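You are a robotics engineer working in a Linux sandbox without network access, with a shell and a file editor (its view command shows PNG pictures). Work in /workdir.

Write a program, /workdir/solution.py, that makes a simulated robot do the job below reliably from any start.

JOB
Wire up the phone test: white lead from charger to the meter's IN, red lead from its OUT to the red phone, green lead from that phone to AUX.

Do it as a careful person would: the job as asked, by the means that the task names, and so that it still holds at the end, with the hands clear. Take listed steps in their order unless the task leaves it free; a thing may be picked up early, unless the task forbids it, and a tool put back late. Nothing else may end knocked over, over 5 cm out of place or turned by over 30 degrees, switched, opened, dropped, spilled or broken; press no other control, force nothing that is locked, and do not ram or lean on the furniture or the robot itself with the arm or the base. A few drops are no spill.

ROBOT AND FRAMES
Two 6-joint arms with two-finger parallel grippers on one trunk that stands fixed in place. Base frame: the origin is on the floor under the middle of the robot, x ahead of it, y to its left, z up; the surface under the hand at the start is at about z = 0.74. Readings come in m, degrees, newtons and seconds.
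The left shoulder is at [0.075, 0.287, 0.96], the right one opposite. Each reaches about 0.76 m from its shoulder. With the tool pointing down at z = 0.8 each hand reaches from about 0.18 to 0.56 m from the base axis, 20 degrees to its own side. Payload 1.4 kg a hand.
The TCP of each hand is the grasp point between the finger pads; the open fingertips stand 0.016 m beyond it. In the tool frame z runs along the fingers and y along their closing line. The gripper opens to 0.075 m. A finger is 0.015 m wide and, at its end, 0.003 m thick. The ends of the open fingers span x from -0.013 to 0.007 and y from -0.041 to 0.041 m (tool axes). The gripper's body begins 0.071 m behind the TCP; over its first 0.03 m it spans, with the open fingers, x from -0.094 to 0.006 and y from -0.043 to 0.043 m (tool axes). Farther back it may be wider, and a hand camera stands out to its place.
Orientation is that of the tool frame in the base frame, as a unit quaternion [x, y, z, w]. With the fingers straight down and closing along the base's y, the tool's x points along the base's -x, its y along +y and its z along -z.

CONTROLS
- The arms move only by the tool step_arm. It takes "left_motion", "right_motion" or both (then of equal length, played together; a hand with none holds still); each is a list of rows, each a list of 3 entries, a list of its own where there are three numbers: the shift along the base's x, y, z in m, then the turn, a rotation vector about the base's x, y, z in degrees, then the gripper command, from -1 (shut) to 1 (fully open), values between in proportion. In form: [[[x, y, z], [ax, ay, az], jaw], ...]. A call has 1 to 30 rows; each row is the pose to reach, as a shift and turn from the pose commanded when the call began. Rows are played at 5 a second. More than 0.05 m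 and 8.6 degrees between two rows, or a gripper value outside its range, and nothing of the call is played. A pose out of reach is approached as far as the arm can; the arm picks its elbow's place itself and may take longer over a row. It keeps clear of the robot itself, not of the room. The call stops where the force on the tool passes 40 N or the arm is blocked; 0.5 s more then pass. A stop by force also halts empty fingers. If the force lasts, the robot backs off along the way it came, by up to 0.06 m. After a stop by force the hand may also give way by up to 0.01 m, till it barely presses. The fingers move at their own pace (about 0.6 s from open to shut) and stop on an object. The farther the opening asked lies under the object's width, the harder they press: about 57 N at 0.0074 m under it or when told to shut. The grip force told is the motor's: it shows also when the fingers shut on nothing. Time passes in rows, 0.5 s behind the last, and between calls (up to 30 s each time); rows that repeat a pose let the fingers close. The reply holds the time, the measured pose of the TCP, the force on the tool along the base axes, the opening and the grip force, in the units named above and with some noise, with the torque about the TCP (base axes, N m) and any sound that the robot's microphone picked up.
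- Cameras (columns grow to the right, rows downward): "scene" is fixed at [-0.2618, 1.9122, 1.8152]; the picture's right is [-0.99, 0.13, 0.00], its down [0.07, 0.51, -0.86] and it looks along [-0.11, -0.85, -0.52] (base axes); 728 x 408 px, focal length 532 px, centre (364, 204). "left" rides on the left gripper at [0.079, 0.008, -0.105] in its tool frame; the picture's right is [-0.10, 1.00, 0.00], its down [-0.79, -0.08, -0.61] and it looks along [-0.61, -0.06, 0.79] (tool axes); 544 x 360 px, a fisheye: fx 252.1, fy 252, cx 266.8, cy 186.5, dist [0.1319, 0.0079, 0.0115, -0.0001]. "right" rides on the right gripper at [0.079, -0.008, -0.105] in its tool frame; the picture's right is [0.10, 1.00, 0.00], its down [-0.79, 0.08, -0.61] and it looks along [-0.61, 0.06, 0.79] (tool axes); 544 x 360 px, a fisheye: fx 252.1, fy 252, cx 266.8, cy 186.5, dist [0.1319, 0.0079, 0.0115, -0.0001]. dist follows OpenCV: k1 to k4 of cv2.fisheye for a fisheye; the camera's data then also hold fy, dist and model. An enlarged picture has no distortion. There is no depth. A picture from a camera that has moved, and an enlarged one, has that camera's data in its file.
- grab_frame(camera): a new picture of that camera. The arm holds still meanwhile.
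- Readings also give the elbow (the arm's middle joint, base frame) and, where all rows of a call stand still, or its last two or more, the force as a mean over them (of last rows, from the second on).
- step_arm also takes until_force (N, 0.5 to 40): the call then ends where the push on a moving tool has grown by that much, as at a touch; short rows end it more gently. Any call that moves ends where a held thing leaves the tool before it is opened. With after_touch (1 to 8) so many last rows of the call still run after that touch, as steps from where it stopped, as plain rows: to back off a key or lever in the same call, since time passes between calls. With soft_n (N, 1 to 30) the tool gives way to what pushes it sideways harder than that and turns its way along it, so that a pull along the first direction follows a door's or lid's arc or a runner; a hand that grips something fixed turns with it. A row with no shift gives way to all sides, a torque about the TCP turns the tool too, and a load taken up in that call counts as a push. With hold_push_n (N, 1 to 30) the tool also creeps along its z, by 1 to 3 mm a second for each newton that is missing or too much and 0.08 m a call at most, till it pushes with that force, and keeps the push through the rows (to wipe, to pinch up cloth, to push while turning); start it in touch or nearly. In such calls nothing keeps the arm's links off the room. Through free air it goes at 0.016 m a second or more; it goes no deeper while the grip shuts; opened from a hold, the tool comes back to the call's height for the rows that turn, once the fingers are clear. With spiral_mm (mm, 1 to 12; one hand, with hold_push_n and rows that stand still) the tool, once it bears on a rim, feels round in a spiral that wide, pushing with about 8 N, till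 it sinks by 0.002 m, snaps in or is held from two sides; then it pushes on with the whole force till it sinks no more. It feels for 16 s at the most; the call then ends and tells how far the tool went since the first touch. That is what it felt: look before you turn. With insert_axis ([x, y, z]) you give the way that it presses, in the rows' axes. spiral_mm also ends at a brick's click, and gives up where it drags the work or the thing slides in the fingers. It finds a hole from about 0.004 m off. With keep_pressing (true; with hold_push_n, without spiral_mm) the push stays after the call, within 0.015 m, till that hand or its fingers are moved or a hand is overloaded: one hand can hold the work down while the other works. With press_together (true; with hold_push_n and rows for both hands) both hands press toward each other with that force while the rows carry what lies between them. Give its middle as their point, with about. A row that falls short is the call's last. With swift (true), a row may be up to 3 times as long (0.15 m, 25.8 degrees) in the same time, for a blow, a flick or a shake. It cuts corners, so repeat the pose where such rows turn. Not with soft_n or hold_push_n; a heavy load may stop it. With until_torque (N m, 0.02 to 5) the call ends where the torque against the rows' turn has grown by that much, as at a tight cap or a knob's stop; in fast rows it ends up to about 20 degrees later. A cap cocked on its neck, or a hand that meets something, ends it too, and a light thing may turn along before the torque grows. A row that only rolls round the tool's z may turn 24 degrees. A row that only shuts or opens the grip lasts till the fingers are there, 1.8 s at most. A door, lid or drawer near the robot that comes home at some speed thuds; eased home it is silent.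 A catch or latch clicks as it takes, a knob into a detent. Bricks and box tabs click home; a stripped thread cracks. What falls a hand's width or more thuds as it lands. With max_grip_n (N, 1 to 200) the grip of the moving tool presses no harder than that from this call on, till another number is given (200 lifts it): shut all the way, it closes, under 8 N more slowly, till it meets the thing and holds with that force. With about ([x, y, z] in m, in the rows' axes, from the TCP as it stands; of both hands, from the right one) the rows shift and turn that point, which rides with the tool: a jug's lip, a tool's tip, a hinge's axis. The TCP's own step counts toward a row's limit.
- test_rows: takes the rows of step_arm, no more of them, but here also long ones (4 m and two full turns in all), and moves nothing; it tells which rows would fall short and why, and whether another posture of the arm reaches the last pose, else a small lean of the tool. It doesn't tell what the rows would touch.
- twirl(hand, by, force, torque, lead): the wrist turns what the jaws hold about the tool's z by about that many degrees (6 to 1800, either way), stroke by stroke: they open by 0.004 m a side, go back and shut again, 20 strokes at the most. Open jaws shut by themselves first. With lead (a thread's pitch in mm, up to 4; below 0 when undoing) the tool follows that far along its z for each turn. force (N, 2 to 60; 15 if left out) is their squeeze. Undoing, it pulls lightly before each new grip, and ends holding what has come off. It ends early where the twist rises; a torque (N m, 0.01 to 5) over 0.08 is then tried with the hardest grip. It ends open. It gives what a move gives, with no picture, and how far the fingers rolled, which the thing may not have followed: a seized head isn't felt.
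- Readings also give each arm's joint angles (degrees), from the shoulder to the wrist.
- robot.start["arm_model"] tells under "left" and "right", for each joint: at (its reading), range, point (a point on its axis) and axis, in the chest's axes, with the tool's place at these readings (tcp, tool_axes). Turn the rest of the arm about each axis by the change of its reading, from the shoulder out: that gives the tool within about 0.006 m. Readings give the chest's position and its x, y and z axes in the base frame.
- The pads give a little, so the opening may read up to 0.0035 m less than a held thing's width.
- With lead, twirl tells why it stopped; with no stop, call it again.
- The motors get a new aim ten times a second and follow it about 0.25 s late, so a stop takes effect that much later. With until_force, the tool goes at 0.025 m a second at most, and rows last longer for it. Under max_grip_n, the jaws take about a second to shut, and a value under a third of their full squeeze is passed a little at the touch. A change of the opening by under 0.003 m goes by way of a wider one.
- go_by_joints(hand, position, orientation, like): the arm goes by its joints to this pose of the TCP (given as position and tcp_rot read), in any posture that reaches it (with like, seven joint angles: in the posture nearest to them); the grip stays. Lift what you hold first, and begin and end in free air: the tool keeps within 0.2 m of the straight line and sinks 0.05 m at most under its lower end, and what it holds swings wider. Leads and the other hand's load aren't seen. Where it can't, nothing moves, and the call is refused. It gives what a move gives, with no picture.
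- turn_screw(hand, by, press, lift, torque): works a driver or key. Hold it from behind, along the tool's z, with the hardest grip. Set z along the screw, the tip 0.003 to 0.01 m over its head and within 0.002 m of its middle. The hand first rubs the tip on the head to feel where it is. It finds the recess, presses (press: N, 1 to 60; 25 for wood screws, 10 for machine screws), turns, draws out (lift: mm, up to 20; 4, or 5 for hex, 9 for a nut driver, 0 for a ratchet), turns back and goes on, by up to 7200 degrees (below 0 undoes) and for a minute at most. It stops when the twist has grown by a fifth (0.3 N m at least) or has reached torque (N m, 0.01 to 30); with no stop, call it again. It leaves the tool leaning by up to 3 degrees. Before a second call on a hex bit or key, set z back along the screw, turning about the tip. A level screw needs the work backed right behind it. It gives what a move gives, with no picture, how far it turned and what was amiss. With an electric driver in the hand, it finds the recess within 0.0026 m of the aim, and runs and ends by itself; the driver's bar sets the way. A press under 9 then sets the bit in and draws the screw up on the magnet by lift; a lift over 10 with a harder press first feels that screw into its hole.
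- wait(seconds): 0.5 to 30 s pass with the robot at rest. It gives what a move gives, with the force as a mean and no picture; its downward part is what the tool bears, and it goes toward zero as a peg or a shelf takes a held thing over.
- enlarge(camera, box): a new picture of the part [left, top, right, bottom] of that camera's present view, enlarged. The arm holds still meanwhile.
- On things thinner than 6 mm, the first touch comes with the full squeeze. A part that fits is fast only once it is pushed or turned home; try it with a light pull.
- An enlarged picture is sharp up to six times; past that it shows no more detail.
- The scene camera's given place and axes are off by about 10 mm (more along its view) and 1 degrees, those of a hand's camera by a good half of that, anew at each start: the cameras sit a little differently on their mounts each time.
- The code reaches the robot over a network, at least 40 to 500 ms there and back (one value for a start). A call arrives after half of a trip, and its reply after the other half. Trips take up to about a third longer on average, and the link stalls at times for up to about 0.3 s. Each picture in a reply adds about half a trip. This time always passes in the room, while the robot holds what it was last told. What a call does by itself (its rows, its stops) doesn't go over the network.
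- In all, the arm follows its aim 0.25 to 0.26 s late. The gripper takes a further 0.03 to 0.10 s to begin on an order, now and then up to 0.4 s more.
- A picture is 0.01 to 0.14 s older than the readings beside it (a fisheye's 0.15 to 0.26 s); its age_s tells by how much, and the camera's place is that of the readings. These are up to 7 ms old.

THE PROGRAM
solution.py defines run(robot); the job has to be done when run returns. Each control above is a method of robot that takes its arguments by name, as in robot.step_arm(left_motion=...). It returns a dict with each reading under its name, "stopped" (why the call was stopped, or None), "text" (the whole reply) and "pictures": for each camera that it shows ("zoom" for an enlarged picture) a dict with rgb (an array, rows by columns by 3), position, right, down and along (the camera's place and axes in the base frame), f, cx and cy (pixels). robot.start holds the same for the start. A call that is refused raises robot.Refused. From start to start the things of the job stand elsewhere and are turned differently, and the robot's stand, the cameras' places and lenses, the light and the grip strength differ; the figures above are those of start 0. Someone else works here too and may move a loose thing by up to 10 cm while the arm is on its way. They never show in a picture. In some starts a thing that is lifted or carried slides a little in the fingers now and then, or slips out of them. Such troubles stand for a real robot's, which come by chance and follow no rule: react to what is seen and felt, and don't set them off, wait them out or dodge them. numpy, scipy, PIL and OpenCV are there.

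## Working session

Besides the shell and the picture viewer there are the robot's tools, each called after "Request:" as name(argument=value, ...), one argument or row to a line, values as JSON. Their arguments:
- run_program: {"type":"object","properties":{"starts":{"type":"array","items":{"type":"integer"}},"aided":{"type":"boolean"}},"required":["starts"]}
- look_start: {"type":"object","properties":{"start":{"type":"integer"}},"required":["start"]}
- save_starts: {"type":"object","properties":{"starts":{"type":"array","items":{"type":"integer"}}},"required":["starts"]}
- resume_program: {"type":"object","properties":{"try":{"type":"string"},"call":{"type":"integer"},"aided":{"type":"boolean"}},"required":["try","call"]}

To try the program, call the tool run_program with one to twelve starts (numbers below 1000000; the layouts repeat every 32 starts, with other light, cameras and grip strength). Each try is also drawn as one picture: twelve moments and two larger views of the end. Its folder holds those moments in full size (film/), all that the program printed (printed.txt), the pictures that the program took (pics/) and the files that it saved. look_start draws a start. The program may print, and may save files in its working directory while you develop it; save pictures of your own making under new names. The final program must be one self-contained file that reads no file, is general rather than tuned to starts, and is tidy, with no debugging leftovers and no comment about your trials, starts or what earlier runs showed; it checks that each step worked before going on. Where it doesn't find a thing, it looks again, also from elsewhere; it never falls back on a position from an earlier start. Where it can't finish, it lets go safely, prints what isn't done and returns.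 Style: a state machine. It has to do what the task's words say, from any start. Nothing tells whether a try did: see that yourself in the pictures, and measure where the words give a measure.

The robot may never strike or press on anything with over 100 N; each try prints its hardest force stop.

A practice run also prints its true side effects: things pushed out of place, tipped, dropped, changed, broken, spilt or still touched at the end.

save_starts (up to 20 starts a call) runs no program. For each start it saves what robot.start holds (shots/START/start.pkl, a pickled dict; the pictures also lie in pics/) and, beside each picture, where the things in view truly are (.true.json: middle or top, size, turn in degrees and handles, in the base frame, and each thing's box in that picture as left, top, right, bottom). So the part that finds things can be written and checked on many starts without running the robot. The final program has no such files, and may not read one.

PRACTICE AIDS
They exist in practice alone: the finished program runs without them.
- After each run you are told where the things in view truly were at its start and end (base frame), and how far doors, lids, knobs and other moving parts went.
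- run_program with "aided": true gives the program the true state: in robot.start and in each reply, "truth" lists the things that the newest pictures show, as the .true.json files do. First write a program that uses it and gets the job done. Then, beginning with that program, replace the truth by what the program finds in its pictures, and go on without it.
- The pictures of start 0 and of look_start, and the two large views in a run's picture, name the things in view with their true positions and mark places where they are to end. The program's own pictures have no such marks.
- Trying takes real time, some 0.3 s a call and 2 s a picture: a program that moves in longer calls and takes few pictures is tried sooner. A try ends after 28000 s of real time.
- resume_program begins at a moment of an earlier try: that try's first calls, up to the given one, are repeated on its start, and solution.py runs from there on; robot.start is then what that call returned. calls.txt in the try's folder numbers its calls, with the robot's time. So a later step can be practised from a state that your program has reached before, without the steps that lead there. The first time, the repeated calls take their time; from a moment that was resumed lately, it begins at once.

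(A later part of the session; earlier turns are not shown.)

```bash
cd /workdir && sed -n 800,1200p final.py
```

```text
    """Fit a device expected within a radius of a pose, and anchor the hand on it; gives the picture, or None."""
    middle = carry(place, 0.77 * look.middle - (0, 0, 8 * MM))
    picture = hand.look(middle, 0.062 / np.linalg.norm(middle - hand.camera[:3, 3]))
    guess = inverse(picture.place) @ place
    pixels = int(radius / np.linalg.norm(guess[:3, 3]) * picture.focal[0]) + 4
    guesses = [pose(guess[:3, 3] * farther) @ guess @ turn(roll=roll)
               for farther in (0, -0.025, 0.025, -0.05, 0.05) for roll in (0, -2 * DEG, 2 * DEG)]
    start, _ = slide_outline(picture, look.coarse, guesses, pixels, hidden)
    prior = pose(start[:3, 3], guess[:3, :3])
    fit = fit_pose(picture, look.fine, start, spread(4 * MM, 0.5 * DEG), (6, 4, 3, 2, 2), hidden, prior)
    if fit.share < 0.5 or fit.count < 40:
        return None
    hand.anchor(fit.place, place)
    picture.place = hand.camera
    return picture


class TopView:
    """The bench as seen from straight above, a pixel a millimetre: how much each spot has each lead's colour."""

    def __init__(self, hand, picture, middle, radius, bodies):
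        xs, ys = (np.arange(value - radius, value + radius, MM) for value in middle[:2])
        self.grid = np.dstack([*np.meshgrid(xs, ys, indexing="ij"), np.full((len(xs), len(ys)), TABLE_Z + 4 * MM)])
        self.camera = inverse(picture.place)
        pixels = picture.pixels(carry(self.camera, self.grid))
        seen = picture.holds(pixels) & ~self.where(hand.hides) & ~np.any([self.behind(body) for body in bodies], axis=0)
        colours = sample(picture.rgb, pixels)
        usual = np.median(colours[seen], axis=0) + 1 if seen.any() else np.ones(3)
        colours[~seen] = usual
        bare = cv2.medianBlur(np.clip(colours * 110 / usual, 0, 255).astype(np.uint8), 71) * usual / 110
        red, green, blue = np.moveaxis(np.log((colours + 8) / (bare + 8)).astype(np.float32), 2, 0)
        fields = {WHITE: np.minimum((blue - 0.15) / 0.25, (blue - red + 0.05) / 0.1),
                  RED: (red - green - 0.15) / 0.3, GREEN: (green - red - 0.15) / 0.3}
        self.fields = {colour: np.clip(field, 0, 1) * seen for colour, field in fields.items()}

    def where(self, test):
        """A test on points of the camera's frame, made at every other spot and spread over all."""
        points = carry(self.camera, self.grid[::2, ::2])
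        found = test(points.reshape(-1, 3)).reshape(points.shape[:2])
        return found.repeat(2, axis=0).repeat(2, axis=1)[:self.grid.shape[0], :self.grid.shape[1]]

    def behind(self, body):
        return self.where(lambda points: covers(body, self.camera, points, 0.004))

    def erase(self, body):
        keep = ~self.behind(body)
        self.fields = {colour: field * keep for colour, field in self.fields.items()}

    def at(self, points, colours):
        """The strongest of these colours at each point."""
        pixels = (points - self.grid[0, 0])[None, :, 1::-1] / MM
        return np.max([sample(self.fields[colour], pixels)[0] for colour in colours], axis=0)

    def littered(self, place, along, across, colours):
        """Square millimetres of these colours in a rectangle of a pose's frame."""
        spots = [(x, y, 0) for x in np.arange(*along, MM) for y in np.arange(*across, MM)]
        return np.sum(self.at(carry(place, spots), colours) > 0.5)

    def plugs(self, link):
        """Poses that look like a link's plug, the likeliest first."""
        shape, yaws = link.shape, np.arange(-180, 180, 10) * DEG
        stamps = [plug_stamp(shape, yaw) for yaw in yaws]
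        scores = np.array([cv2.filter2D(self.fields[link.colour], -1, stamp, borderType=cv2.BORDER_CONSTANT)
                           for stamp in stamps])
        best, guesses = scores.max(axis=0), []
        while len(guesses) < 4 and best.max() > 0.5:
            cell = np.unravel_index(best.argmax(), best.shape)
            yaw = yaws[scores[:, cell[0], cell[1]].argmax()]
            middle = pose((*self.grid[cell][:2], TABLE_Z + shape.height / 2))
            guesses.append(middle @ turn(yaw) @ shift(shape.length / 2))
            best[np.linalg.norm(self.grid - self.grid[cell], axis=2) < 27 * MM] = 0
        return guesses

    def course(self, link, plug):
        """Poses 5 mm apart along a lead, from the front of a plug as far as its cord can be followed."""
        places = [plug @ shift(-x * MM) for x in range(0, 40, 5)]
        ahead = np.array([(-x, y, 0) for x in range(3, 14) for y in (-1, 0, 1)]) * MM
        bends = np.arange(-25, 26, 2.5) * DEG
        while len(places) < 44:
            scores = [self.at(carry(places[-1] @ turn(bend), ahead), [link.colour]).mean() - 0.2 * abs(bend)
                      for bend in bends]
            if max(scores) < 0.25:
                break
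            places.append(places[-1] @ turn(bends[np.argmax(scores)]) @ shift(-5 * MM))
        return places

    def overlap(self, link, course, width):
        """Square millimetres of other leads on each piece of a strip along the near half of a lead's course."""
        places = (course + [course[-1] @ shift(-x * MM) for x in (5, 10)])[:35]
        along, across = (-4.5 * MM, 0), ((MM - width) / 2, width / 2)
        return np.array([self.littered(place, along, across, link.other_colours) for place in places])

    def sweeps_over(self, link, pivot, start, end):
        """Whether a lead that is swung about a pivot from one point to another passes over another lead."""
        points = [pivot + out * (point - pivot)
                  for out, point in product(np.linspace(0.25, 1, 40), np.linspace(start, end, 40))]
        return np.sum(self.at(np.array(points), link.other_colours) > 0.5) > 10


def plug_stamp(shape, yaw):
    """Weights that sum a colour over a plug's body and cord, less that colour round about."""
    rows, columns = np.mgrid[-32:33, -32:33] * MM
    along = rows * np.cos(yaw) + columns * np.sin(yaw)
    across = np.abs(columns * np.cos(yaw) - rows * np.sin(yaw))
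    end, side = shape.length / 2, shape.width / 2
    areas = ((0.85, (np.abs(along) < end - MM) & (across < side - 0.5 * MM)),
             (0.15, (along < -end) & (along > -end - 14 * MM) & (across < 2 * MM)),
             (-0.6, (np.abs(along) < end) & (across > side + MM) & (across < side + 4 * MM)),
             (-0.3, (along < -end - 3 * MM) & (along > -end - 14 * MM) & (across > 4.5 * MM) & (across < 8 * MM)),
             (-0.1, (along > end + 3 * MM) & (along < end + 17 * MM) & (across < 3 * MM)))
    return sum(weight * area / area.sum() for weight, area in areas).astype(np.float32)


def fit_lying_plug(hand, picture, link, place, radius):
    """Fit a plug expected within a radius of a pose, flat or else nose down; gives its pose in the base frame."""
    guess, back = inverse(picture.place) @ place, shift(-link.shape.length / 2)
    fit, scale = Fit(guess), picture.focal[0] / np.linalg.norm(guess[:3, 3])
    reaches = np.maximum(np.array([1.2, 0.9, 0.6, 0.4, 0.3, 0.3]) * MM * scale, 2)
    for pitch, leeway, edge in ((0, 1, 1), (11, 5, 1.3), (24, 5, 1.3)):
        leans = [back @ turn(yaw * DEG) @ inverse(back) @ turn(pitch=pitch * DEG) for yaw in (0, -7, 7)]
        guesses = [pose(guess[:3, 3] * farther) @ guess @ lean for farther in (0, -0.05, 0.05) for lean in leans]
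        doubt = [0.01] * 3 + [1 * DEG, leeway * DEG, 10 * DEG]
        for rendering, outline in link.renderings(picture):
            start, _ = slide_outline(rendering, outline, guesses, int(radius * scale), hand.hides)
            other = fit_pose(rendering, outline, start, doubt, reaches, hand.hides)
            fit = other if other.merit() > edge * fit.merit() else fit
        if fit.share > 0.96:
            break
    fit.place = picture.place @ fit.place
    return fit


def confirm_plug(hand, link, guess):
    """Take a close look at what seems to be a link's plug; gives its pose on the bench, or None."""
    middle = carry(guess, (-link.shape.length / 2, 0, 0))
    picture = hand.look(middle, 0.15)
    fit = fit_lying_plug(hand, picture, link, guess, 6 * MM)
    if fit.share < 0.7 or fit.count < 25 or abs(fit.place[2, 3] - guess[2, 3]) > 0.025:
        return None
    if fit.share < 0.95 and link.partner.shape is not link.shape:
        if fit_lying_plug(hand, picture, link.partner, guess, 6 * MM).share > fit.share:
            return None
    ray = fit.place[:3, 3] - picture.place[:3, 3]
    return upright(pose(ray * (guess[2, 3] - fit.place[2, 3]) / ray[2]) @ fit.place, guess[2, 3])


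def fit_held_plug(hand, link, held):
    """Fit the plug between the fingers; gives its pose in the hand."""
    def hidden(points):
        return hand.hides(points, 0.003)

    picture = hand.look(carry(hand.place @ held, (-0.6 * link.shape.length, 0, 0)), 0.1)
    back, doubt = shift(-0.7 * link.shape.length), [4 * MM, 2 * MM, 2 * MM, 1 * DEG, 5 * DEG, 1 * DEG]
    fit = Fit(inverse(hand.mount) @ held)
    for pitch, (rendering, outline) in product((0, -6, 6, -13, 13), link.renderings(picture, with_metal=True)):
        guess = inverse(hand.mount) @ held @ back @ turn(pitch=pitch * DEG) @ inverse(back)
        start, _ = slide_outline(rendering, outline, [guess], 40, hidden)
        other = fit_pose(rendering, outline, start, doubt, (10, 7, 5, 3, 3), hidden)
        fit = other if other.merit() > (1 + abs(pitch) / 40) * fit.merit() else fit
    fit.place = hand.mount @ fit.place
    return fit


def seat_error(hand, picture, link, socket):
    """How far the front of a plug's body shows from where it is when home; infinite if no plug shows."""
    guess, doubt = inverse(picture.place) @ socket, [0.01] * 3 + [1 * DEG, 2 * DEG, 5 * DEG]
    fits = [fit_pose(picture, lambda place: link.shape.outline(place, ANY), guess, doubt, (5, 4, 3, 2), hand.hides)]
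    for rendering, outline in link.renderings(picture):
        guesses = [pose(guess[:3, 3] * farther) @ guess @ turn(yaw * DEG)
                   for farther, yaw in product((0, -0.04), (0, -6, 6))]
        start, _ = slide_outline(rendering, outline, guesses, 25, hand.hides)
        fits.append(fit_pose(rendering, outline, start, doubt, (5, 4, 3, 2), hand.hides))
    fit = max(fits, key=Fit.merit)
    seen, home = fit.place[:3, 3], guess[:3, 3]
    return np.linalg.norm(np.cross(unit(seen), home)) if fit.share > 0.7 else np.inf


# ---------------------------------------------------------------- ways to take hold

CARRY_Z = TABLE_Z + 0.07


class Grip:
    """A way to hold a lead: the tool's pose in the plug's frame, with the fingers' heels on the bench.
    The tilt is in degrees and the slack of the opening in millimetres."""

    def __init__(self, spot, tilt, width, slack, plugs_in=False, draws_out=False):
        self.spot, self.width, self.opening = spot, width, width + slack * MM
        self.plugs_in, self.draws_out, self.on_cord = plugs_in, draws_out, width == CORD_WIDTH
        self.squeeze = CORD_WIDTH - 1.8 * MM if self.on_cord else 0
        toe = max(0, -11 * MM * np.sin(tilt * DEG))
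        self.tool = spot @ shift(-6 * MM, 0, toe) @ stance((0, 0, 0), 0, tilt * DEG) @ pose(-HEEL)

    def has_room(self, view, plug):
        """Whether the bench is bare where the fingers come down and close."""
        near, far = self.width / 2 + 2 * MM, self.opening / 2 + 4 * MM
        return all(view.littered(plug @ self.spot, (-9 * MM, 7 * MM), across, view.fields) < 6
                   for across in ((near, far), (-far, -near)))

    def fits(self, width):
        """Whether the shut fingers stand as far apart as this hold should leave them."""
        return width < CORD_WIDTH + MM if self.on_cord else -2.5 * MM < width - self.width < 0


def body_spot(shape):
    return shift(10 * MM - shape.length, 0, -shape.height / 2)


def plugging_grips(shape):
    """Grips on a plug's body that lean back far enough to plug it in."""
    return [Grip(body_spot(shape), tilt, shape.width, slack, True) for slack in (15, 9) for tilt in (33, 40, 29)]


def moving_grips(shape):
    """Grips on a plug's body that only serve to lay it elsewhere."""
    return [Grip(body_spot(shape) @ turn(yaw), tilt, shape.width, slack)
            for slack in (15, 9) for yaw in (0, np.pi) for tilt in (27, 15, 2, -10)]


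def cord_grips(shape, cord, draws_out=False):
    """Grips at places on the cord, for a plug that cannot be reached or must be drawn out from under another lead."""
    return [Grip(place @ shift(z=-shape.height / 2) @ turn(yaw), tilt, CORD_WIDTH, 13, draws_out=draws_out)
            for tilts in ((15, 2, -10), (25, 35)) for place in cord for yaw in (0, np.pi) for tilt in tilts]


# ---------------------------------------------------------------- the state machine

MAX_ROUNDS, MAX_LAYING_ROUNDS, MAX_LAYING_MOVES, MAX_REGRIPS, MAX_INSPECTIONS, MAX_SETBACKS = 10, 4, 3, 4, 25, 25
SURVEY_VIEWS = [(y, 0.91) for y in (-0.19, 0.01, 0.21, -0.35, 0.37)] + [(y, 0.89) for y in np.arange(-0.45, 0.5, 0.09)]
DEVICE_VIEWS = ((0, 0.91), (-0.02, 0.92), (0.02, 0.9))
BENCH_VIEWS = ((0.30, 0, 0.96, 10), (0.36, -0.06, 0.93, 14), (0.29, 0.1, 0.93, 0), (0.29, -0.18, 0.93, 2),
               (0.38, 0.06, 0.92, 14), (0.31, 0.24, 0.95, 8))
PUSH_FORCES, SIGHTING_FORCE = (5, 9, 13, 16, 19, 22, 25), 16
AIM_OFFSETS = np.array([(0, 0, 0), (0, 0, 0), (0, 0, 0.9), (0, 0, -0.9), (0, 0.9, 0), (0, -0.9, 0)]) * MM


class Job:
    """Each state is a method that does one step, checks it, and returns the next state.

    First every plug that lies awkwardly is laid at its berth, so that no lead ends tangled with another:
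        choose -> seek -> review -> approach -> descend -> grasp -> lay_down
    Then the plugs are put in, in the order of LINKS, and at last inspected:
        choose -> seek -> plan -> approach -> descend -> grasp -> measure -> align -> push -> release -> verify
    """

    def __init__(self, robot):
        self.robot, self.bench = robot, Bench()
        self.hands = [Hand(robot, side) for side in ("left", "right")]
        self.hand = self.hands[1]
        self.failures = (Setback, robot.Refused, ValueError, cv2.error)
        self.link = self.plug = self.grip = self.held = self.view = None
        self.last_seen, self.hindrances, self.moves, self.queue, self.unchecked = {}, {}, [], LINKS[::-1], []
        self.rounds = self.pushes = self.regrips = self.inspections = self.setbacks = 0
        self.laying, self.by_cord, self.tangled = True, False, False

    def run(self):
        state = self.calibrate
        while state is not None:
            try:
                state = state()
            except self.failures:
                state = self.recover

    # ------------------------------------------------------------ states: finding things

    def calibrate(self):
        """Find where each camera truly sits on its hand."""
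        for hand in self.hands:
            self.use(hand)
            for x, y in ((0.31, 0.17), (0.29, 0.08), (0.33, 0.26)):
                hand.go(stance((x, hand.sign * y, 0.89)), rest=3, opening=FULL_OPENING)
                if find_mount(hand):
                    break
        return self.survey

    def survey(self):
        """Go along the bench till all devices are found."""
        devices = self.bench.devices
        for y, z in SURVEY_VIEWS:
            for name, seen in self.look_for([name for name in LOOKS if name not in devices], y, z).items():
                devices[name] = upright(self.hand.camera @ seen, SOCKET_Z)
            if len(devices) == len(LOOKS):
                return self.relate
        print("Not found:", ", ".join(name for name in LOOKS if name not in devices))
        return self.finish

    def relate(self):
        """See each two neighbouring devices from one place, which ties them better than the arms' readings do."""
        bench, sightings = self.bench, []
        row = sorted(bench.devices, key=bench.middle, reverse=True)
        devices = {row[0]: bench.devices[row[0]]}
        for first, second in zip(row, row[1:]):
            for aside, z in DEVICE_VIEWS:
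                seen = self.look_for((first, second), (bench.middle(first) + bench.middle(second)) / 2 + aside, z)
                if len(seen) == 2:
                    break
            for name in {first, second} - set(seen):
                seen[name] = inverse(self.hand.camera) @ bench.devices[name]
            camera = devices[first] @ inverse(seen[first])
            devices[second] = upright(camera @ seen[second], SOCKET_Z)
            sightings.append((camera[:3, 3], self.hand.camera[:3, 3]))
        frame = level_match(*zip(*sightings))
        bench.devices = {name: frame @ place for name, place in devices.items()}
        return self.choose

    def take_bearings(self):
        """Anchor a hand whose readings may be far off, by a wide search for a device on its side."""
        hand = self.hand
        hand.lost = False
        for name, (aside, z) in product(self.bench.nearest(0.15 * hand.sign)[:2], DEVICE_VIEWS):
            y = self.bench.middle(name) + aside
            seen = self.look_for([name], y, z) if self.nearer_hand(y) is hand else {}
            if seen:
                hand.anchor(seen[name], self.bench.devices[name])
                break
        return self.seek if self.laying else self.verify

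    def seek(self):
        """Look for the plug on the bench, first round where it should be, then farther off and with the other hand."""
        hand, link = self.hand, self.link
        if hand.lost:
            return self.take_bearings
        self.rounds += 1
        if self.laying and self.rounds > MAX_LAYING_ROUNDS:
            self.hindrances[link] = np.inf
            return self.choose
        if self.rounds > MAX_ROUNDS:
            return self.finish
        twins = link.shape is link.partner.shape and link.partner not in self.bench.plugged
        middle = self.last_seen.get(link, self.bench.berth(link))[1, 3] - 0.04 * link.side * twins
        for x, aside, z, tilt in BENCH_VIEWS:
            y = np.clip(middle + aside, -0.45, 0.45)
            view = stance((x, y, z), 0, tilt * DEG)
            if y * hand.sign < -0.2 or not hand.readings(view):
                continue
            self.look_down(view)
            plugs = (confirm_plug(hand, link, guess) for guess in self.view.plugs(link))
            found = list(islice((plug for plug in plugs if plug is not None), 1 + twins))
            if len(found) > (twins and self.rounds < 3):
                self.plug = self.last_seen[link] = max(found, key=lambda plug: plug[1, 3] * link.side)
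                self.view.erase(carry(self.plug, np.r_[link.shape.body, link.shape.metal]))
                return self.review if self.laying else self.plan
        self.use(self.other_hand)
        return self.seek

    # ------------------------------------------------------------ states: deciding

    def choose(self):
        """Take up a plug not judged since things were last moved, else the one that is easiest to lay ready;
        when no more can be laid ready, the first connection that is still open."""
        self.link = min(self.queue, key=lambda link: self.hindrances.get(link, -1))
        self.laying = self.laying and self.hindrances.get(self.link) != np.inf
        self.queue = [link for link in self.queue if link is not self.link] + [self.link]
        self.rounds, self.regrips, self.by_cord = 0, 0, False
        if not self.laying:
            if len(self.bench.plugged) == len(LINKS):
                return self.inspect
            self.link = next(link for link in LINKS if link not in self.bench.plugged)
        self.use(self.socket_hand)
        return self.seek

    def review(self):
        """Leave a plug that lies ready. Move one that does not, but if that is hindered, weigh the others first."""
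        link, view, berth = self.link, self.view, self.bench.berth(self.link)
        placed = self.at_berth()
        self.tangled = view.overlap(link, view.course(link, self.plug), 11 * MM).sum() > 15
        if (placed and not self.tangled) or self.moves.count(link) >= MAX_LAYING_MOVES:
            self.hindrances[link] = np.inf
            return self.choose
        hindrance = self.pick_grip()
        if self.grip is None:
            self.use(self.other_hand)
            return self.seek
        taken = view.littered(berth, (-0.1, 0.015), (-0.025, 0.025), link.other_colours) > 40
        partner = self.last_seen.get(link.partner, shift(y=-0.12 * link.side) @ self.plug)
        crossing = (berth[1, 3] - partner[1, 3]) * link.side < 0.07
        hindrance += taken + 2 * crossing + 6 * placed + 2 * self.moves.count(link)
        if hindrance <= self.hindrances.get(link, 0):
            return self.approach
        self.hindrances[link] = hindrance + (link in self.hindrances)
        return self.choose

    def plan(self):
        """Choose a grip to plug in with; failing that, one with which to move the plug to its berth."""
        self.pick_grip()
        if self.grip is not None:
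            return self.approach
        self.by_cord = False
        self.use(self.other_hand)
        return self.seek

    # ------------------------------------------------------------ states: picking up and laying down

    def approach(self):
        """Come down on the plug in stages, and see at each that it is still there and just where it lies."""
        hand, grip = self.hand, self.grip
        self.by_cord = False
        hand.go(*(shift(z=z) @ self.plug @ grip.tool for z in (0.1, 0.07)), opening=grip.opening + 0.025, rest=3)
        if not self.spot_plug(0.03) and not (grip.on_cord and self.rounds > 1):
            return self.withdraw
        hand.go(*(shift(z=z) @ self.plug @ grip.tool for z in (0.06, 0.015)), opening=grip.opening, step=0.012, rest=3)
```

```bash
cd /workdir && sed -n 1200,1625p final.py
```

```text
        hand.go(*(shift(z=z) @ self.plug @ grip.tool for z in (0.06, 0.015)), opening=grip.opening, step=0.012, rest=3)
        if not self.spot_plug(0.008) and not grip.on_cord:
            return self.withdraw
        return self.descend

    def descend(self):
        """Lower the fingers till they rest lightly on the bench."""
        hand, goal = self.hand, self.plug @ self.grip.tool
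        for _ in range(24):
            miss = difference(hand.place, goal)
            height = -miss[2]
            would_catch = np.linalg.norm(miss[:2]) > 1.5 * MM and 7 * MM < height < 13 * MM
            step = 0.6 * miss
            step[2] = 0 if would_catch else -np.clip(0.4 * height, 0.8 * MM, 3 * MM)
            hand.nudge(step, rest=2)
            if hand.force[2] > (5.5 if height < 6 * MM else 9) or height < -4 * MM:
                break
        if hand.place[2, 3] - goal[2, 3] > 10 * MM:
            self.by_cord = not self.grip.on_cord
            return self.withdraw
        if hand.force[2] > 10:
            hand.nudge(to_vector(shift(z=MM)))
        return self.grasp

    def grasp(self):
        """Shut the fingers, and draw what they hold clear of the devices."""
        hand, grip = self.hand, self.grip
        hand.grip(grip.squeeze)
        if not grip.fits(hand.width):
            self.by_cord = hand.width > CORD_WIDTH and not grip.on_cord
            hand.grip(grip.opening)
            return self.withdraw
        self.held, self.pushes = inverse(grip.tool), 0
        plugging = grip.plugs_in and not self.laying
        away = np.array([-np.clip(self.plug[0, 3] + 0.045 - self.bench.front(self.plug[1, 3]), 0, 0.15), 0, 0])
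        if grip.draws_out:
            chord = self.plug[:3, :3] @ grip.spot[:3, 3] * (1, 1, 0)
            away += unit(chord) * min(np.linalg.norm(chord), 0.1)
        for part in np.linspace(1, 0, 6):
            drawn = pose(part * away + (0, 0, 0.006 if grip.draws_out else 0.014)) @ hand.place
            if self.is_free(drawn, grip.width) and hand.readings(drawn):
                break
        raised = pose(part * away + (0, 0, CARRY_Z - TABLE_Z if plugging else self.lift)) @ hand.place
        hand.go(shift(z=0.006 if grip.draws_out else 0.01) @ hand.place, drawn, raised, step=0.012)
        self.check_hold()
        return self.measure if plugging else self.lay_down

    def lay_down(self):
        """Lay the plug on a bare spot as near its berth as may be, pointing at the devices.
        A swing beyond that spot brings the trailing cord along, and off another lead."""
        hand, link = self.hand, self.link
        height = self.bench.berth(link)[2, 3]
        place = upright(hand.place @ self.held, height)
        for spot, part in product(self.laying_spots(), (1,) if self.grip.on_cord else (0, 0.35, 0.7, 1)):
            goal = shift(z=3 * MM) @ spot @ turn(part * angles(inverse(spot) @ place)[0]) @ inverse(self.held)
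            above = pose((0.012 * (not self.grip.on_cord), 0, self.lift)) @ goal
            if self.is_free(goal, self.grip.opening) and hand.readings(above, goal):
                beyond = 0.4 * (spot[1, 3] - place[1, 3]) - 0.05 * link.side * self.tangled
                swing = shift(y=np.clip(beyond, -0.05, 0.05) * self.laying) @ above
                hand.go(*([swing, above] if hand.readings(swing) else [above]), step=0.015, rest=1)
                place = upright(goal @ self.held, height)
                break
        hand.go(shift(z=3 * MM) @ place @ inverse(self.held), step=0.006)
        self.last_seen[link] = place
        self.let_go(self.grip.opening)
        self.rise()
        if not self.laying:
            self.use(self.socket_hand)
            return self.seek
        self.moves.append(link)
        low, high = sorted((place[1, 3], self.plug[1, 3]))
        self.hindrances = {other: hindrance for other, hindrance in self.hindrances.items()
                           if other in self.last_seen and not low - 0.25 < self.last_seen[other][1, 3] < high + 0.25}
        return self.choose

    # ------------------------------------------------------------ states: plugging in

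    def measure(self):
        """Bring the plug before its socket and see, against the bare bench, how it sits in the fingers."""
        hand = self.hand
        for aside in (0, -0.025, 0.025):
            place = self.socket @ shift(-0.1, aside, CARRY_Z - SOCKET_Z) @ turn(pitch=22 * DEG)
            hand.go(place @ inverse(self.held), step=0.02, rest=3)
            self.check_hold()
            fit = fit_held_plug(hand, self.link, self.held)
            if fit.share > 0.75 and fit.count > 15:
                self.held = fit.place
                slid = self.grip.tool @ fit.place
                sunk = -carry(slid, (-0.6 * self.link.shape.length, 0, 0))[2]
                firm = abs(angles(slid)[1]) < 10 * DEG and sunk < 5 * MM
                seated = carry(self.socket @ inverse(self.held), hand_points(hand.width))
                return self.align if firm and self.bench.clear(seated, 0) else self.lay_down
        return self.lay_down

    def align(self):
        """Bring the plug's tip to the socket along the camera's line of sight, where depth errors do no harm."""
        for depth, radius in ((-0.045, 0.025), (-0.016, 0.008)):
            self.hand.go(self.poised(depth), step=0.015, rest=3)
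            self.sight(radius)
        for depth, tolerance in ((-7 * MM, 1.5 * MM), (-3 * MM, 0.8 * MM)):
            for _ in range(3):
                self.creep(depth, tolerance)
                self.sight(3 * MM)
                if self.miss()[1] < tolerance + 0.7 * MM:
                    break
        self.check_hold()
        self.creep(1.0 * MM, 0.8 * MM)
        return self.push

    def push(self):
        """Push harder and harder till the plug snaps home, and once more if no snap is heard.
        A plug that misses its socket is drawn back for another try."""
        hand, axis = self.hand, self.socket[:3, 0]
        base, start = hand.aim, hand.read[:3, 3]

        def press(force):
            lead = np.clip((hand.read[:3, 3] - start) @ axis, 0, 0.03)
            spring = hand.spring((self.socket @ self.tip)[:3, 3], axis * force)
            hand.drive([moved(pose(axis * lead) @ base, spring)], step=0.004)

        hand.heard, missed = "", False
        with suppress(Setback):
            for force in PUSH_FORCES:
                press(force)
                if force == SIGHTING_FORCE and "snap" not in hand.heard:
                    self.sight(8 * MM)
                    missed = self.tip[0, 3] < 1.5 * MM
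                if missed or "snap" in hand.heard:
                    break
        for eased in (force / 2, 0, -3, 0):
            press(eased)
        self.sight(8 * MM)
        self.check_hold()
        self.pushes += 1
        if not missed and self.tip[0, 3] > self.link.shape.reach - 6 * MM:
            if "snap" not in hand.heard and self.pushes < 2:
                return self.push
            self.bench.plugged.add(self.link)
            return self.release
        for force in (-4, -8, -12, -16):
            if self.tip[0, 3] > -3 * MM:
                press(force)
        hand.go(self.poised(-0.04), step=0.008)
        return self.measure if self.pushes < len(AIM_OFFSETS) else self.lay_down

    def release(self):
        """Let go of the plug in its socket and draw the fingers off it."""
        self.unchecked = list(LINKS)
        self.let_go(self.link.shape.width + 9 * MM)
        self.hand.go(pose((-0.008, 0, 0.02)) @ self.hand.place, step=0.008, rest=0)
        self.rise()
        return self.verify

    def verify(self):
        """A plug is done if it was pushed all the way and shows home.
        Any other that shows in its socket is gripped again, and one that is not there is sought."""
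        link, hand, errors = self.link, self.use(self.socket_hand), []
        if hand.lost:
            return self.take_bearings
        for aside in (-0.015, 0.025):
            hand.go(stance(carry(self.socket, (-0.09, aside, 0.085)), 0, 24 * DEG), rest=3, opening=FULL_OPENING)
            self.sight(0.025)
            errors.append(seat_error(hand, self.sight(4 * MM), link, self.socket))
            if link in self.bench.plugged and errors[-1] < (0.7 + 0.2 * self.regrips) * MM:
                self.unchecked = [other for other in self.unchecked if other is not link]
                return self.choose
        self.bench.plugged.discard(link)
        return self.regrip if min(errors) < np.inf and self.regrips < MAX_REGRIPS else self.seek

    def inspect(self):
        """With all plugs in, look once more at each that was last seen before another was handled."""
        self.inspections += 1
        if not self.unchecked or self.inspections > MAX_INSPECTIONS:
            return self.finish
        self.link = self.unchecked[0]
        return self.verify

    def regrip(self):
        """Take hold of a plug that hangs loose in its socket."""
        hand, shape = self.hand, self.link.shape
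        self.grip, self.pushes, self.regrips = Grip(body_spot(shape), 33, shape.width, 10, True), 0, self.regrips + 1
        goal = self.socket @ shift(-2 * MM) @ self.grip.tool
        for z in (0.05, 0.018):
            hand.go(shift(z=z) @ goal, step=0.012, rest=3, opening=self.grip.opening)
            self.sight(0.015)
        for _ in range(12):
            miss = difference(hand.place, goal)
            if np.linalg.norm(miss[:3]) < 1.5 * MM:
                break
            miss[2] = max(miss[2], -6 * MM)
            hand.nudge(0.6 * miss)
        hand.grip(0)
        self.held = inverse(self.grip.tool)
        self.check_hold()
        return self.push

    # ------------------------------------------------------------ states: getting out of the way

    def withdraw(self):
        self.rise()
        return self.seek

    def recover(self):
        """After a setback: leave a plug that is in its socket there, put down any other, rise, and look anew."""
        hand = self.hand
        hand.lost, self.setbacks = True, self.setbacks + 1
        holding = self.held is not None and hand.width > CORD_WIDTH
        if holding and self.tip[0, 3] > 2 * MM and np.linalg.norm(self.tip[1:3, 3]) < 0.01:
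            return self.release
        with suppress(*self.failures):
            hand.go(pose((-0.012, 0, 0.002 if holding else 0.006)) @ hand.place, step=0.006)
        if holding:
            x, y = hand.place[:2, 3]
            with suppress(*self.failures):
                hand.go(pose((min(x, self.bench.front(y) - 0.1), y, TABLE_Z + 0.022), hand.place[:3, :3]), step=0.01)
        with suppress(*self.failures):
            self.let_go(max(hand.opening, 0.025))
        with suppress(*self.failures):
            self.rise()
        if self.setbacks >= MAX_SETBACKS:
            return self.finish
        return self.calibrate if self.link is None else self.take_bearings

    def finish(self):
        """Take both hands clear of the bench, and tell how things stand."""
        for hand in self.hands:
            try:
                self.park(hand)
            except self.failures:
                print(f"The {hand.side} hand could not be parked.")
        undone = [link.name for link in LINKS if link not in self.bench.plugged]
        print("Not done: " + "; ".join(undone) if undone else "All three leads are plugged in.")

    # ------------------------------------------------------------ helpers: the hands

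    @property
    def socket(self):
        return self.bench.socket(self.link)

    @property
    def socket_hand(self):
        return self.nearer_hand(self.socket[1, 3])

    @property
    def other_hand(self):
        return self.hands[self.hand is self.hands[0]]

    def nearer_hand(self, y):
        return self.hands[int(y < 0)]

    def use(self, hand):
        """Make way for a hand by parking the other."""
        if hand is not self.hand:
            self.park(self.hand)
            self.hand = hand
        return hand

    @staticmethod
    def park(hand):
        above = shift(z=max(0, 0.9 - hand.place[2, 3])) @ hand.place
        hand.go(above, stance((0.30, hand.sign * 0.38, 1.0), 0, 15 * DEG), step=0.04, rest=1)

    def rise(self):
        hand = self.hand
        hand.go(shift(z=max(0, 0.87 - hand.place[2, 3])) @ hand.place, step=0.02, rest=0)

    def let_go(self, opening):
        self.held = None
        self.hand.grip(opening)

    def check_hold(self):
        if not self.grip.fits(self.hand.width):
            raise Setback("the plug has left the fingers")

    # ------------------------------------------------------------ helpers: grips and places

    @property
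    def lift(self):
        """How high a lead is raised to move it over the bench."""
        return 0.012 if self.grip.on_cord else CARRY_Z - TABLE_Z if self.bench.plugged else 0.03

    def is_free(self, tool, opening, to_come=()):
        """Whether the gripper has room at a pose."""
        return self.bench.clear(carry(tool, hand_points(opening)), 7 * MM, to_come)

    def at_berth(self):
        """Whether the plug lies where it can be picked up when its turn comes."""
        link, shape = self.link, self.link.shape
        along, half = (-shape.length - 5 * MM, shape.reach), shape.width / 2 + 10 * MM
        return (self.view.littered(self.plug, along, (-half, half), link.other_colours) < 10
                and link.berth[0] < (inverse(self.socket) @ self.plug)[1, 3] < link.berth[2]
                and self.first_grip(plugging_grips(shape), to_come=link.earlier) is not None)

    def laying_spots(self):
        """Places round the plug's berth; those that are near it and bare come first."""
        link, berth = self.link, self.bench.berth(self.link)

        def cost(spot):
            aside = (inverse(self.socket) @ spot)[1, 3]
            litter = self.view.littered(spot, (-0.04, 0.015), (-0.024, 0.024), link.other_colours)
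            outside = not link.berth[0] + 0.012 < aside < link.berth[2] - 0.012
            return np.linalg.norm(spot[:2, 3] - berth[:2, 3]) + min(litter * 0.5 * MM, 0.05) + 0.1 * outside

        grid = product(np.arange(-0.03, 0.065, 0.015), np.arange(-0.15, 0.155, 0.01))
        return sorted((berth @ shift(x, y) for x, y in grid), key=cost)

    def pick_grip(self):
        """Pick the best grip on the lead, if there is any; gives how much speaks against it.
        A plug whose cord runs under another lead must not be carried over that lead, or the two would be hooked."""
        link, shape, view = self.link, self.link.shape, self.view
        course = view.course(link, self.plug)
        pin = max(np.flatnonzero(view.overlap(link, course, MM) > 1), default=0)
        pivot = course[min(pin, len(course) - 1)]
        hooks = pin and view.sweeps_over(link, pivot[:3, 3], self.plug[:3, 3], self.bench.berth(link)[:3, 3])
        cord = [inverse(self.plug) @ place for place in course[:22 if link.partner in self.bench.plugged else None]]
        tried = 8 + 3 * (self.rounds // 3)
        on_cord = cord_grips(shape, cord[tried:] + cord[8:tried])
        on_plug = [] if self.by_cord else plugging_grips(shape) * (self.hand is self.socket_hand) + moving_grips(shape)
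        beyond = cord_grips(shape, cord[max(pin + 4, 8):], draws_out=True) if hooks else []
        risk = 9 if hooks else 3 if pin else 0
        for hindrance, grips, careful in ((5, beyond, True), (risk, on_plug, True), (risk + 2, on_cord, True),
                                          (risk + 4, on_plug + on_cord, False)):
            self.grip = self.first_grip(grips, careful)
            if self.grip is not None:
                return hindrance
        return np.inf

    def first_grip(self, grips, careful=True, to_come=()):
        """The first grip that the arm can take without touching anything; a careful one also needs a bare bench."""
        for grip in grips:
            goal = self.plug @ grip.tool
            if ((not careful or grip.has_room(self.view, self.plug)) and self.is_free(goal, grip.opening, to_come)
                    and self.hand.readings(shift(z=0.1) @ goal, goal)):
                return grip
        return None

    # ------------------------------------------------------------ helpers: looking

    def look_for(self, names, y, z):
        """Look at the row of devices from one place; gives the poses, in the camera's frame, of those that show."""
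        hand = self.use(self.nearer_hand(y))
        hand.go(stance((0.35, y, z), 0, 35 * DEG), rest=3, opening=FULL_OPENING)
        wide = hand.look((0.51, y, SOCKET_Z), 0.6)
        seen = {name: find_device(hand, wide, LOOKS[name], self.hidden) for name in names}
        return {name: place for name, place in seen.items() if place is not None}

    def look_down(self, view):
        """Anchor the hand on a device that shows from a pose, and map the leads on the bench below it."""
        hand, y = self.hand, view[1, 3]
        hand.go(view, rest=3, opening=FULL_OPENING)
        for name in self.bench.nearest(y)[:2]:
            if track_device(hand, LOOKS[name], self.bench.devices[name], 0.04, self.hidden) is not None:
                break
        self.view = TopView(hand, hand.look(carry(hand.camera, (0, 0, 1)), 0.7), (0.4, y), 0.23, self.bench.bodies())

    def spot_plug(self, radius):
        """See the lying plug again from close by, and anchor the hand on it."""
        hand, link = self.hand, self.link
        middle = carry(self.plug, (-link.shape.length / 2, 0, 0))
        picture = hand.look(middle, (radius + 0.022) / np.linalg.norm(middle - hand.camera[:3, 3]))
        fit = fit_lying_plug(hand, picture, link, self.plug, radius)
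        if fit.share < 0.65 or fit.count < 20:
            return False
        known = pose(self.plug[:3, 3], fit.place[:3, :3])
        hand.anchor(inverse(picture.place) @ fit.place, known)
        self.plug = upright(known, known[2, 3])
        return True

    def hidden(self, points):
        """Which points of the camera's frame lie behind the fingers, the held plug or a seated one."""
        hand, camera = self.hand, inverse(self.hand.camera)
        plugs = [(link.shape, camera @ self.bench.socket(link)) for link in self.bench.plugged]
        if self.held is not None:
            plugs.append((self.link.shape, inverse(hand.mount) @ self.held))
        return np.any([hand.hides(points)] + [covers(part, place, points, 0.005) for shape, place in plugs
                                              for part in (shape.body, shape.sleeve, shape.cord)], axis=0)

    def sight(self, radius):
        """Anchor the hand on the device that it is working at; gives the picture."""
        name = self.link.device
        for widened in (radius, radius + 0.02):
            picture = track_device(self.hand, LOOKS[name], self.bench.devices[name], widened, self.hidden)
            if picture is not None:
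                return picture
        raise Setback(f"the {name} does not show where it should")

    # ------------------------------------------------------------ helpers: aiming

    @property
    def tip(self):
        """The held plug's tip in the socket's frame."""
        return inverse(self.socket) @ self.hand.place @ self.held @ shift(self.link.shape.reach)

    def poised(self, depth):
        """The tool's pose with the plug square to the socket and its tip on the line of sight to it."""
        tip = self.held @ shift(self.link.shape.reach)
        camera = (inverse(tip) @ self.hand.mount)[:3, 3]
        offset = AIM_OFFSETS[self.pushes % len(AIM_OFFSETS)]
        return self.socket @ pose(camera * depth / camera[0] + offset) @ inverse(tip)

    def miss(self):
        """How deep the tip is, and how far off the line of sight."""
        depth = self.tip[0, 3]
        wanted = inverse(self.socket) @ self.poised(depth) @ self.held @ shift(self.link.shape.reach)
        return depth, np.linalg.norm(wanted[:3, 3] - self.tip[:3, 3])

    def creep(self, goal, tolerance):
        """Work the tip forward to a depth in steps small enough for the joints' friction, or till it is held up."""
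        depths = []
        for _ in range(16):
            depth, off = self.miss()
            left = goal - depth
            if left < 1 * MM and off < tolerance:
                return
            step = 0.6 * difference(self.hand.place, self.poised(min(depth, goal + 1.5 * MM)))
            if left >= 1 * MM and off < tolerance + 0.4 * max(0, -depth - 2.5 * MM):
                depths.append(depth)
                if depth > -1.6 * MM and len(depths) > 3 and depth - depths[-4] < 0.5 * MM:
                    return
                step += difference(self.poised(depth), self.poised(depth + np.clip(0.4 * left, 1 * MM, 3 * MM)))
            self.hand.nudge(step)


def run(robot):
    Job(robot).run()
```

```bash
cd /workdir && cp final.py solution.py && cp final.py final_033.py && python -c "import solution; print(solution.run)" && python -c "print([s%32 for s in (10240,11201,12163,13124,14085,15052,16014,17007,18032,19026,20019,21012)])"
```

```text
<function run at 0x7ff8cccdc0e0>
[0, 1, 3, 4, 5, 12, 14, 15, 16, 18, 19, 20]
```

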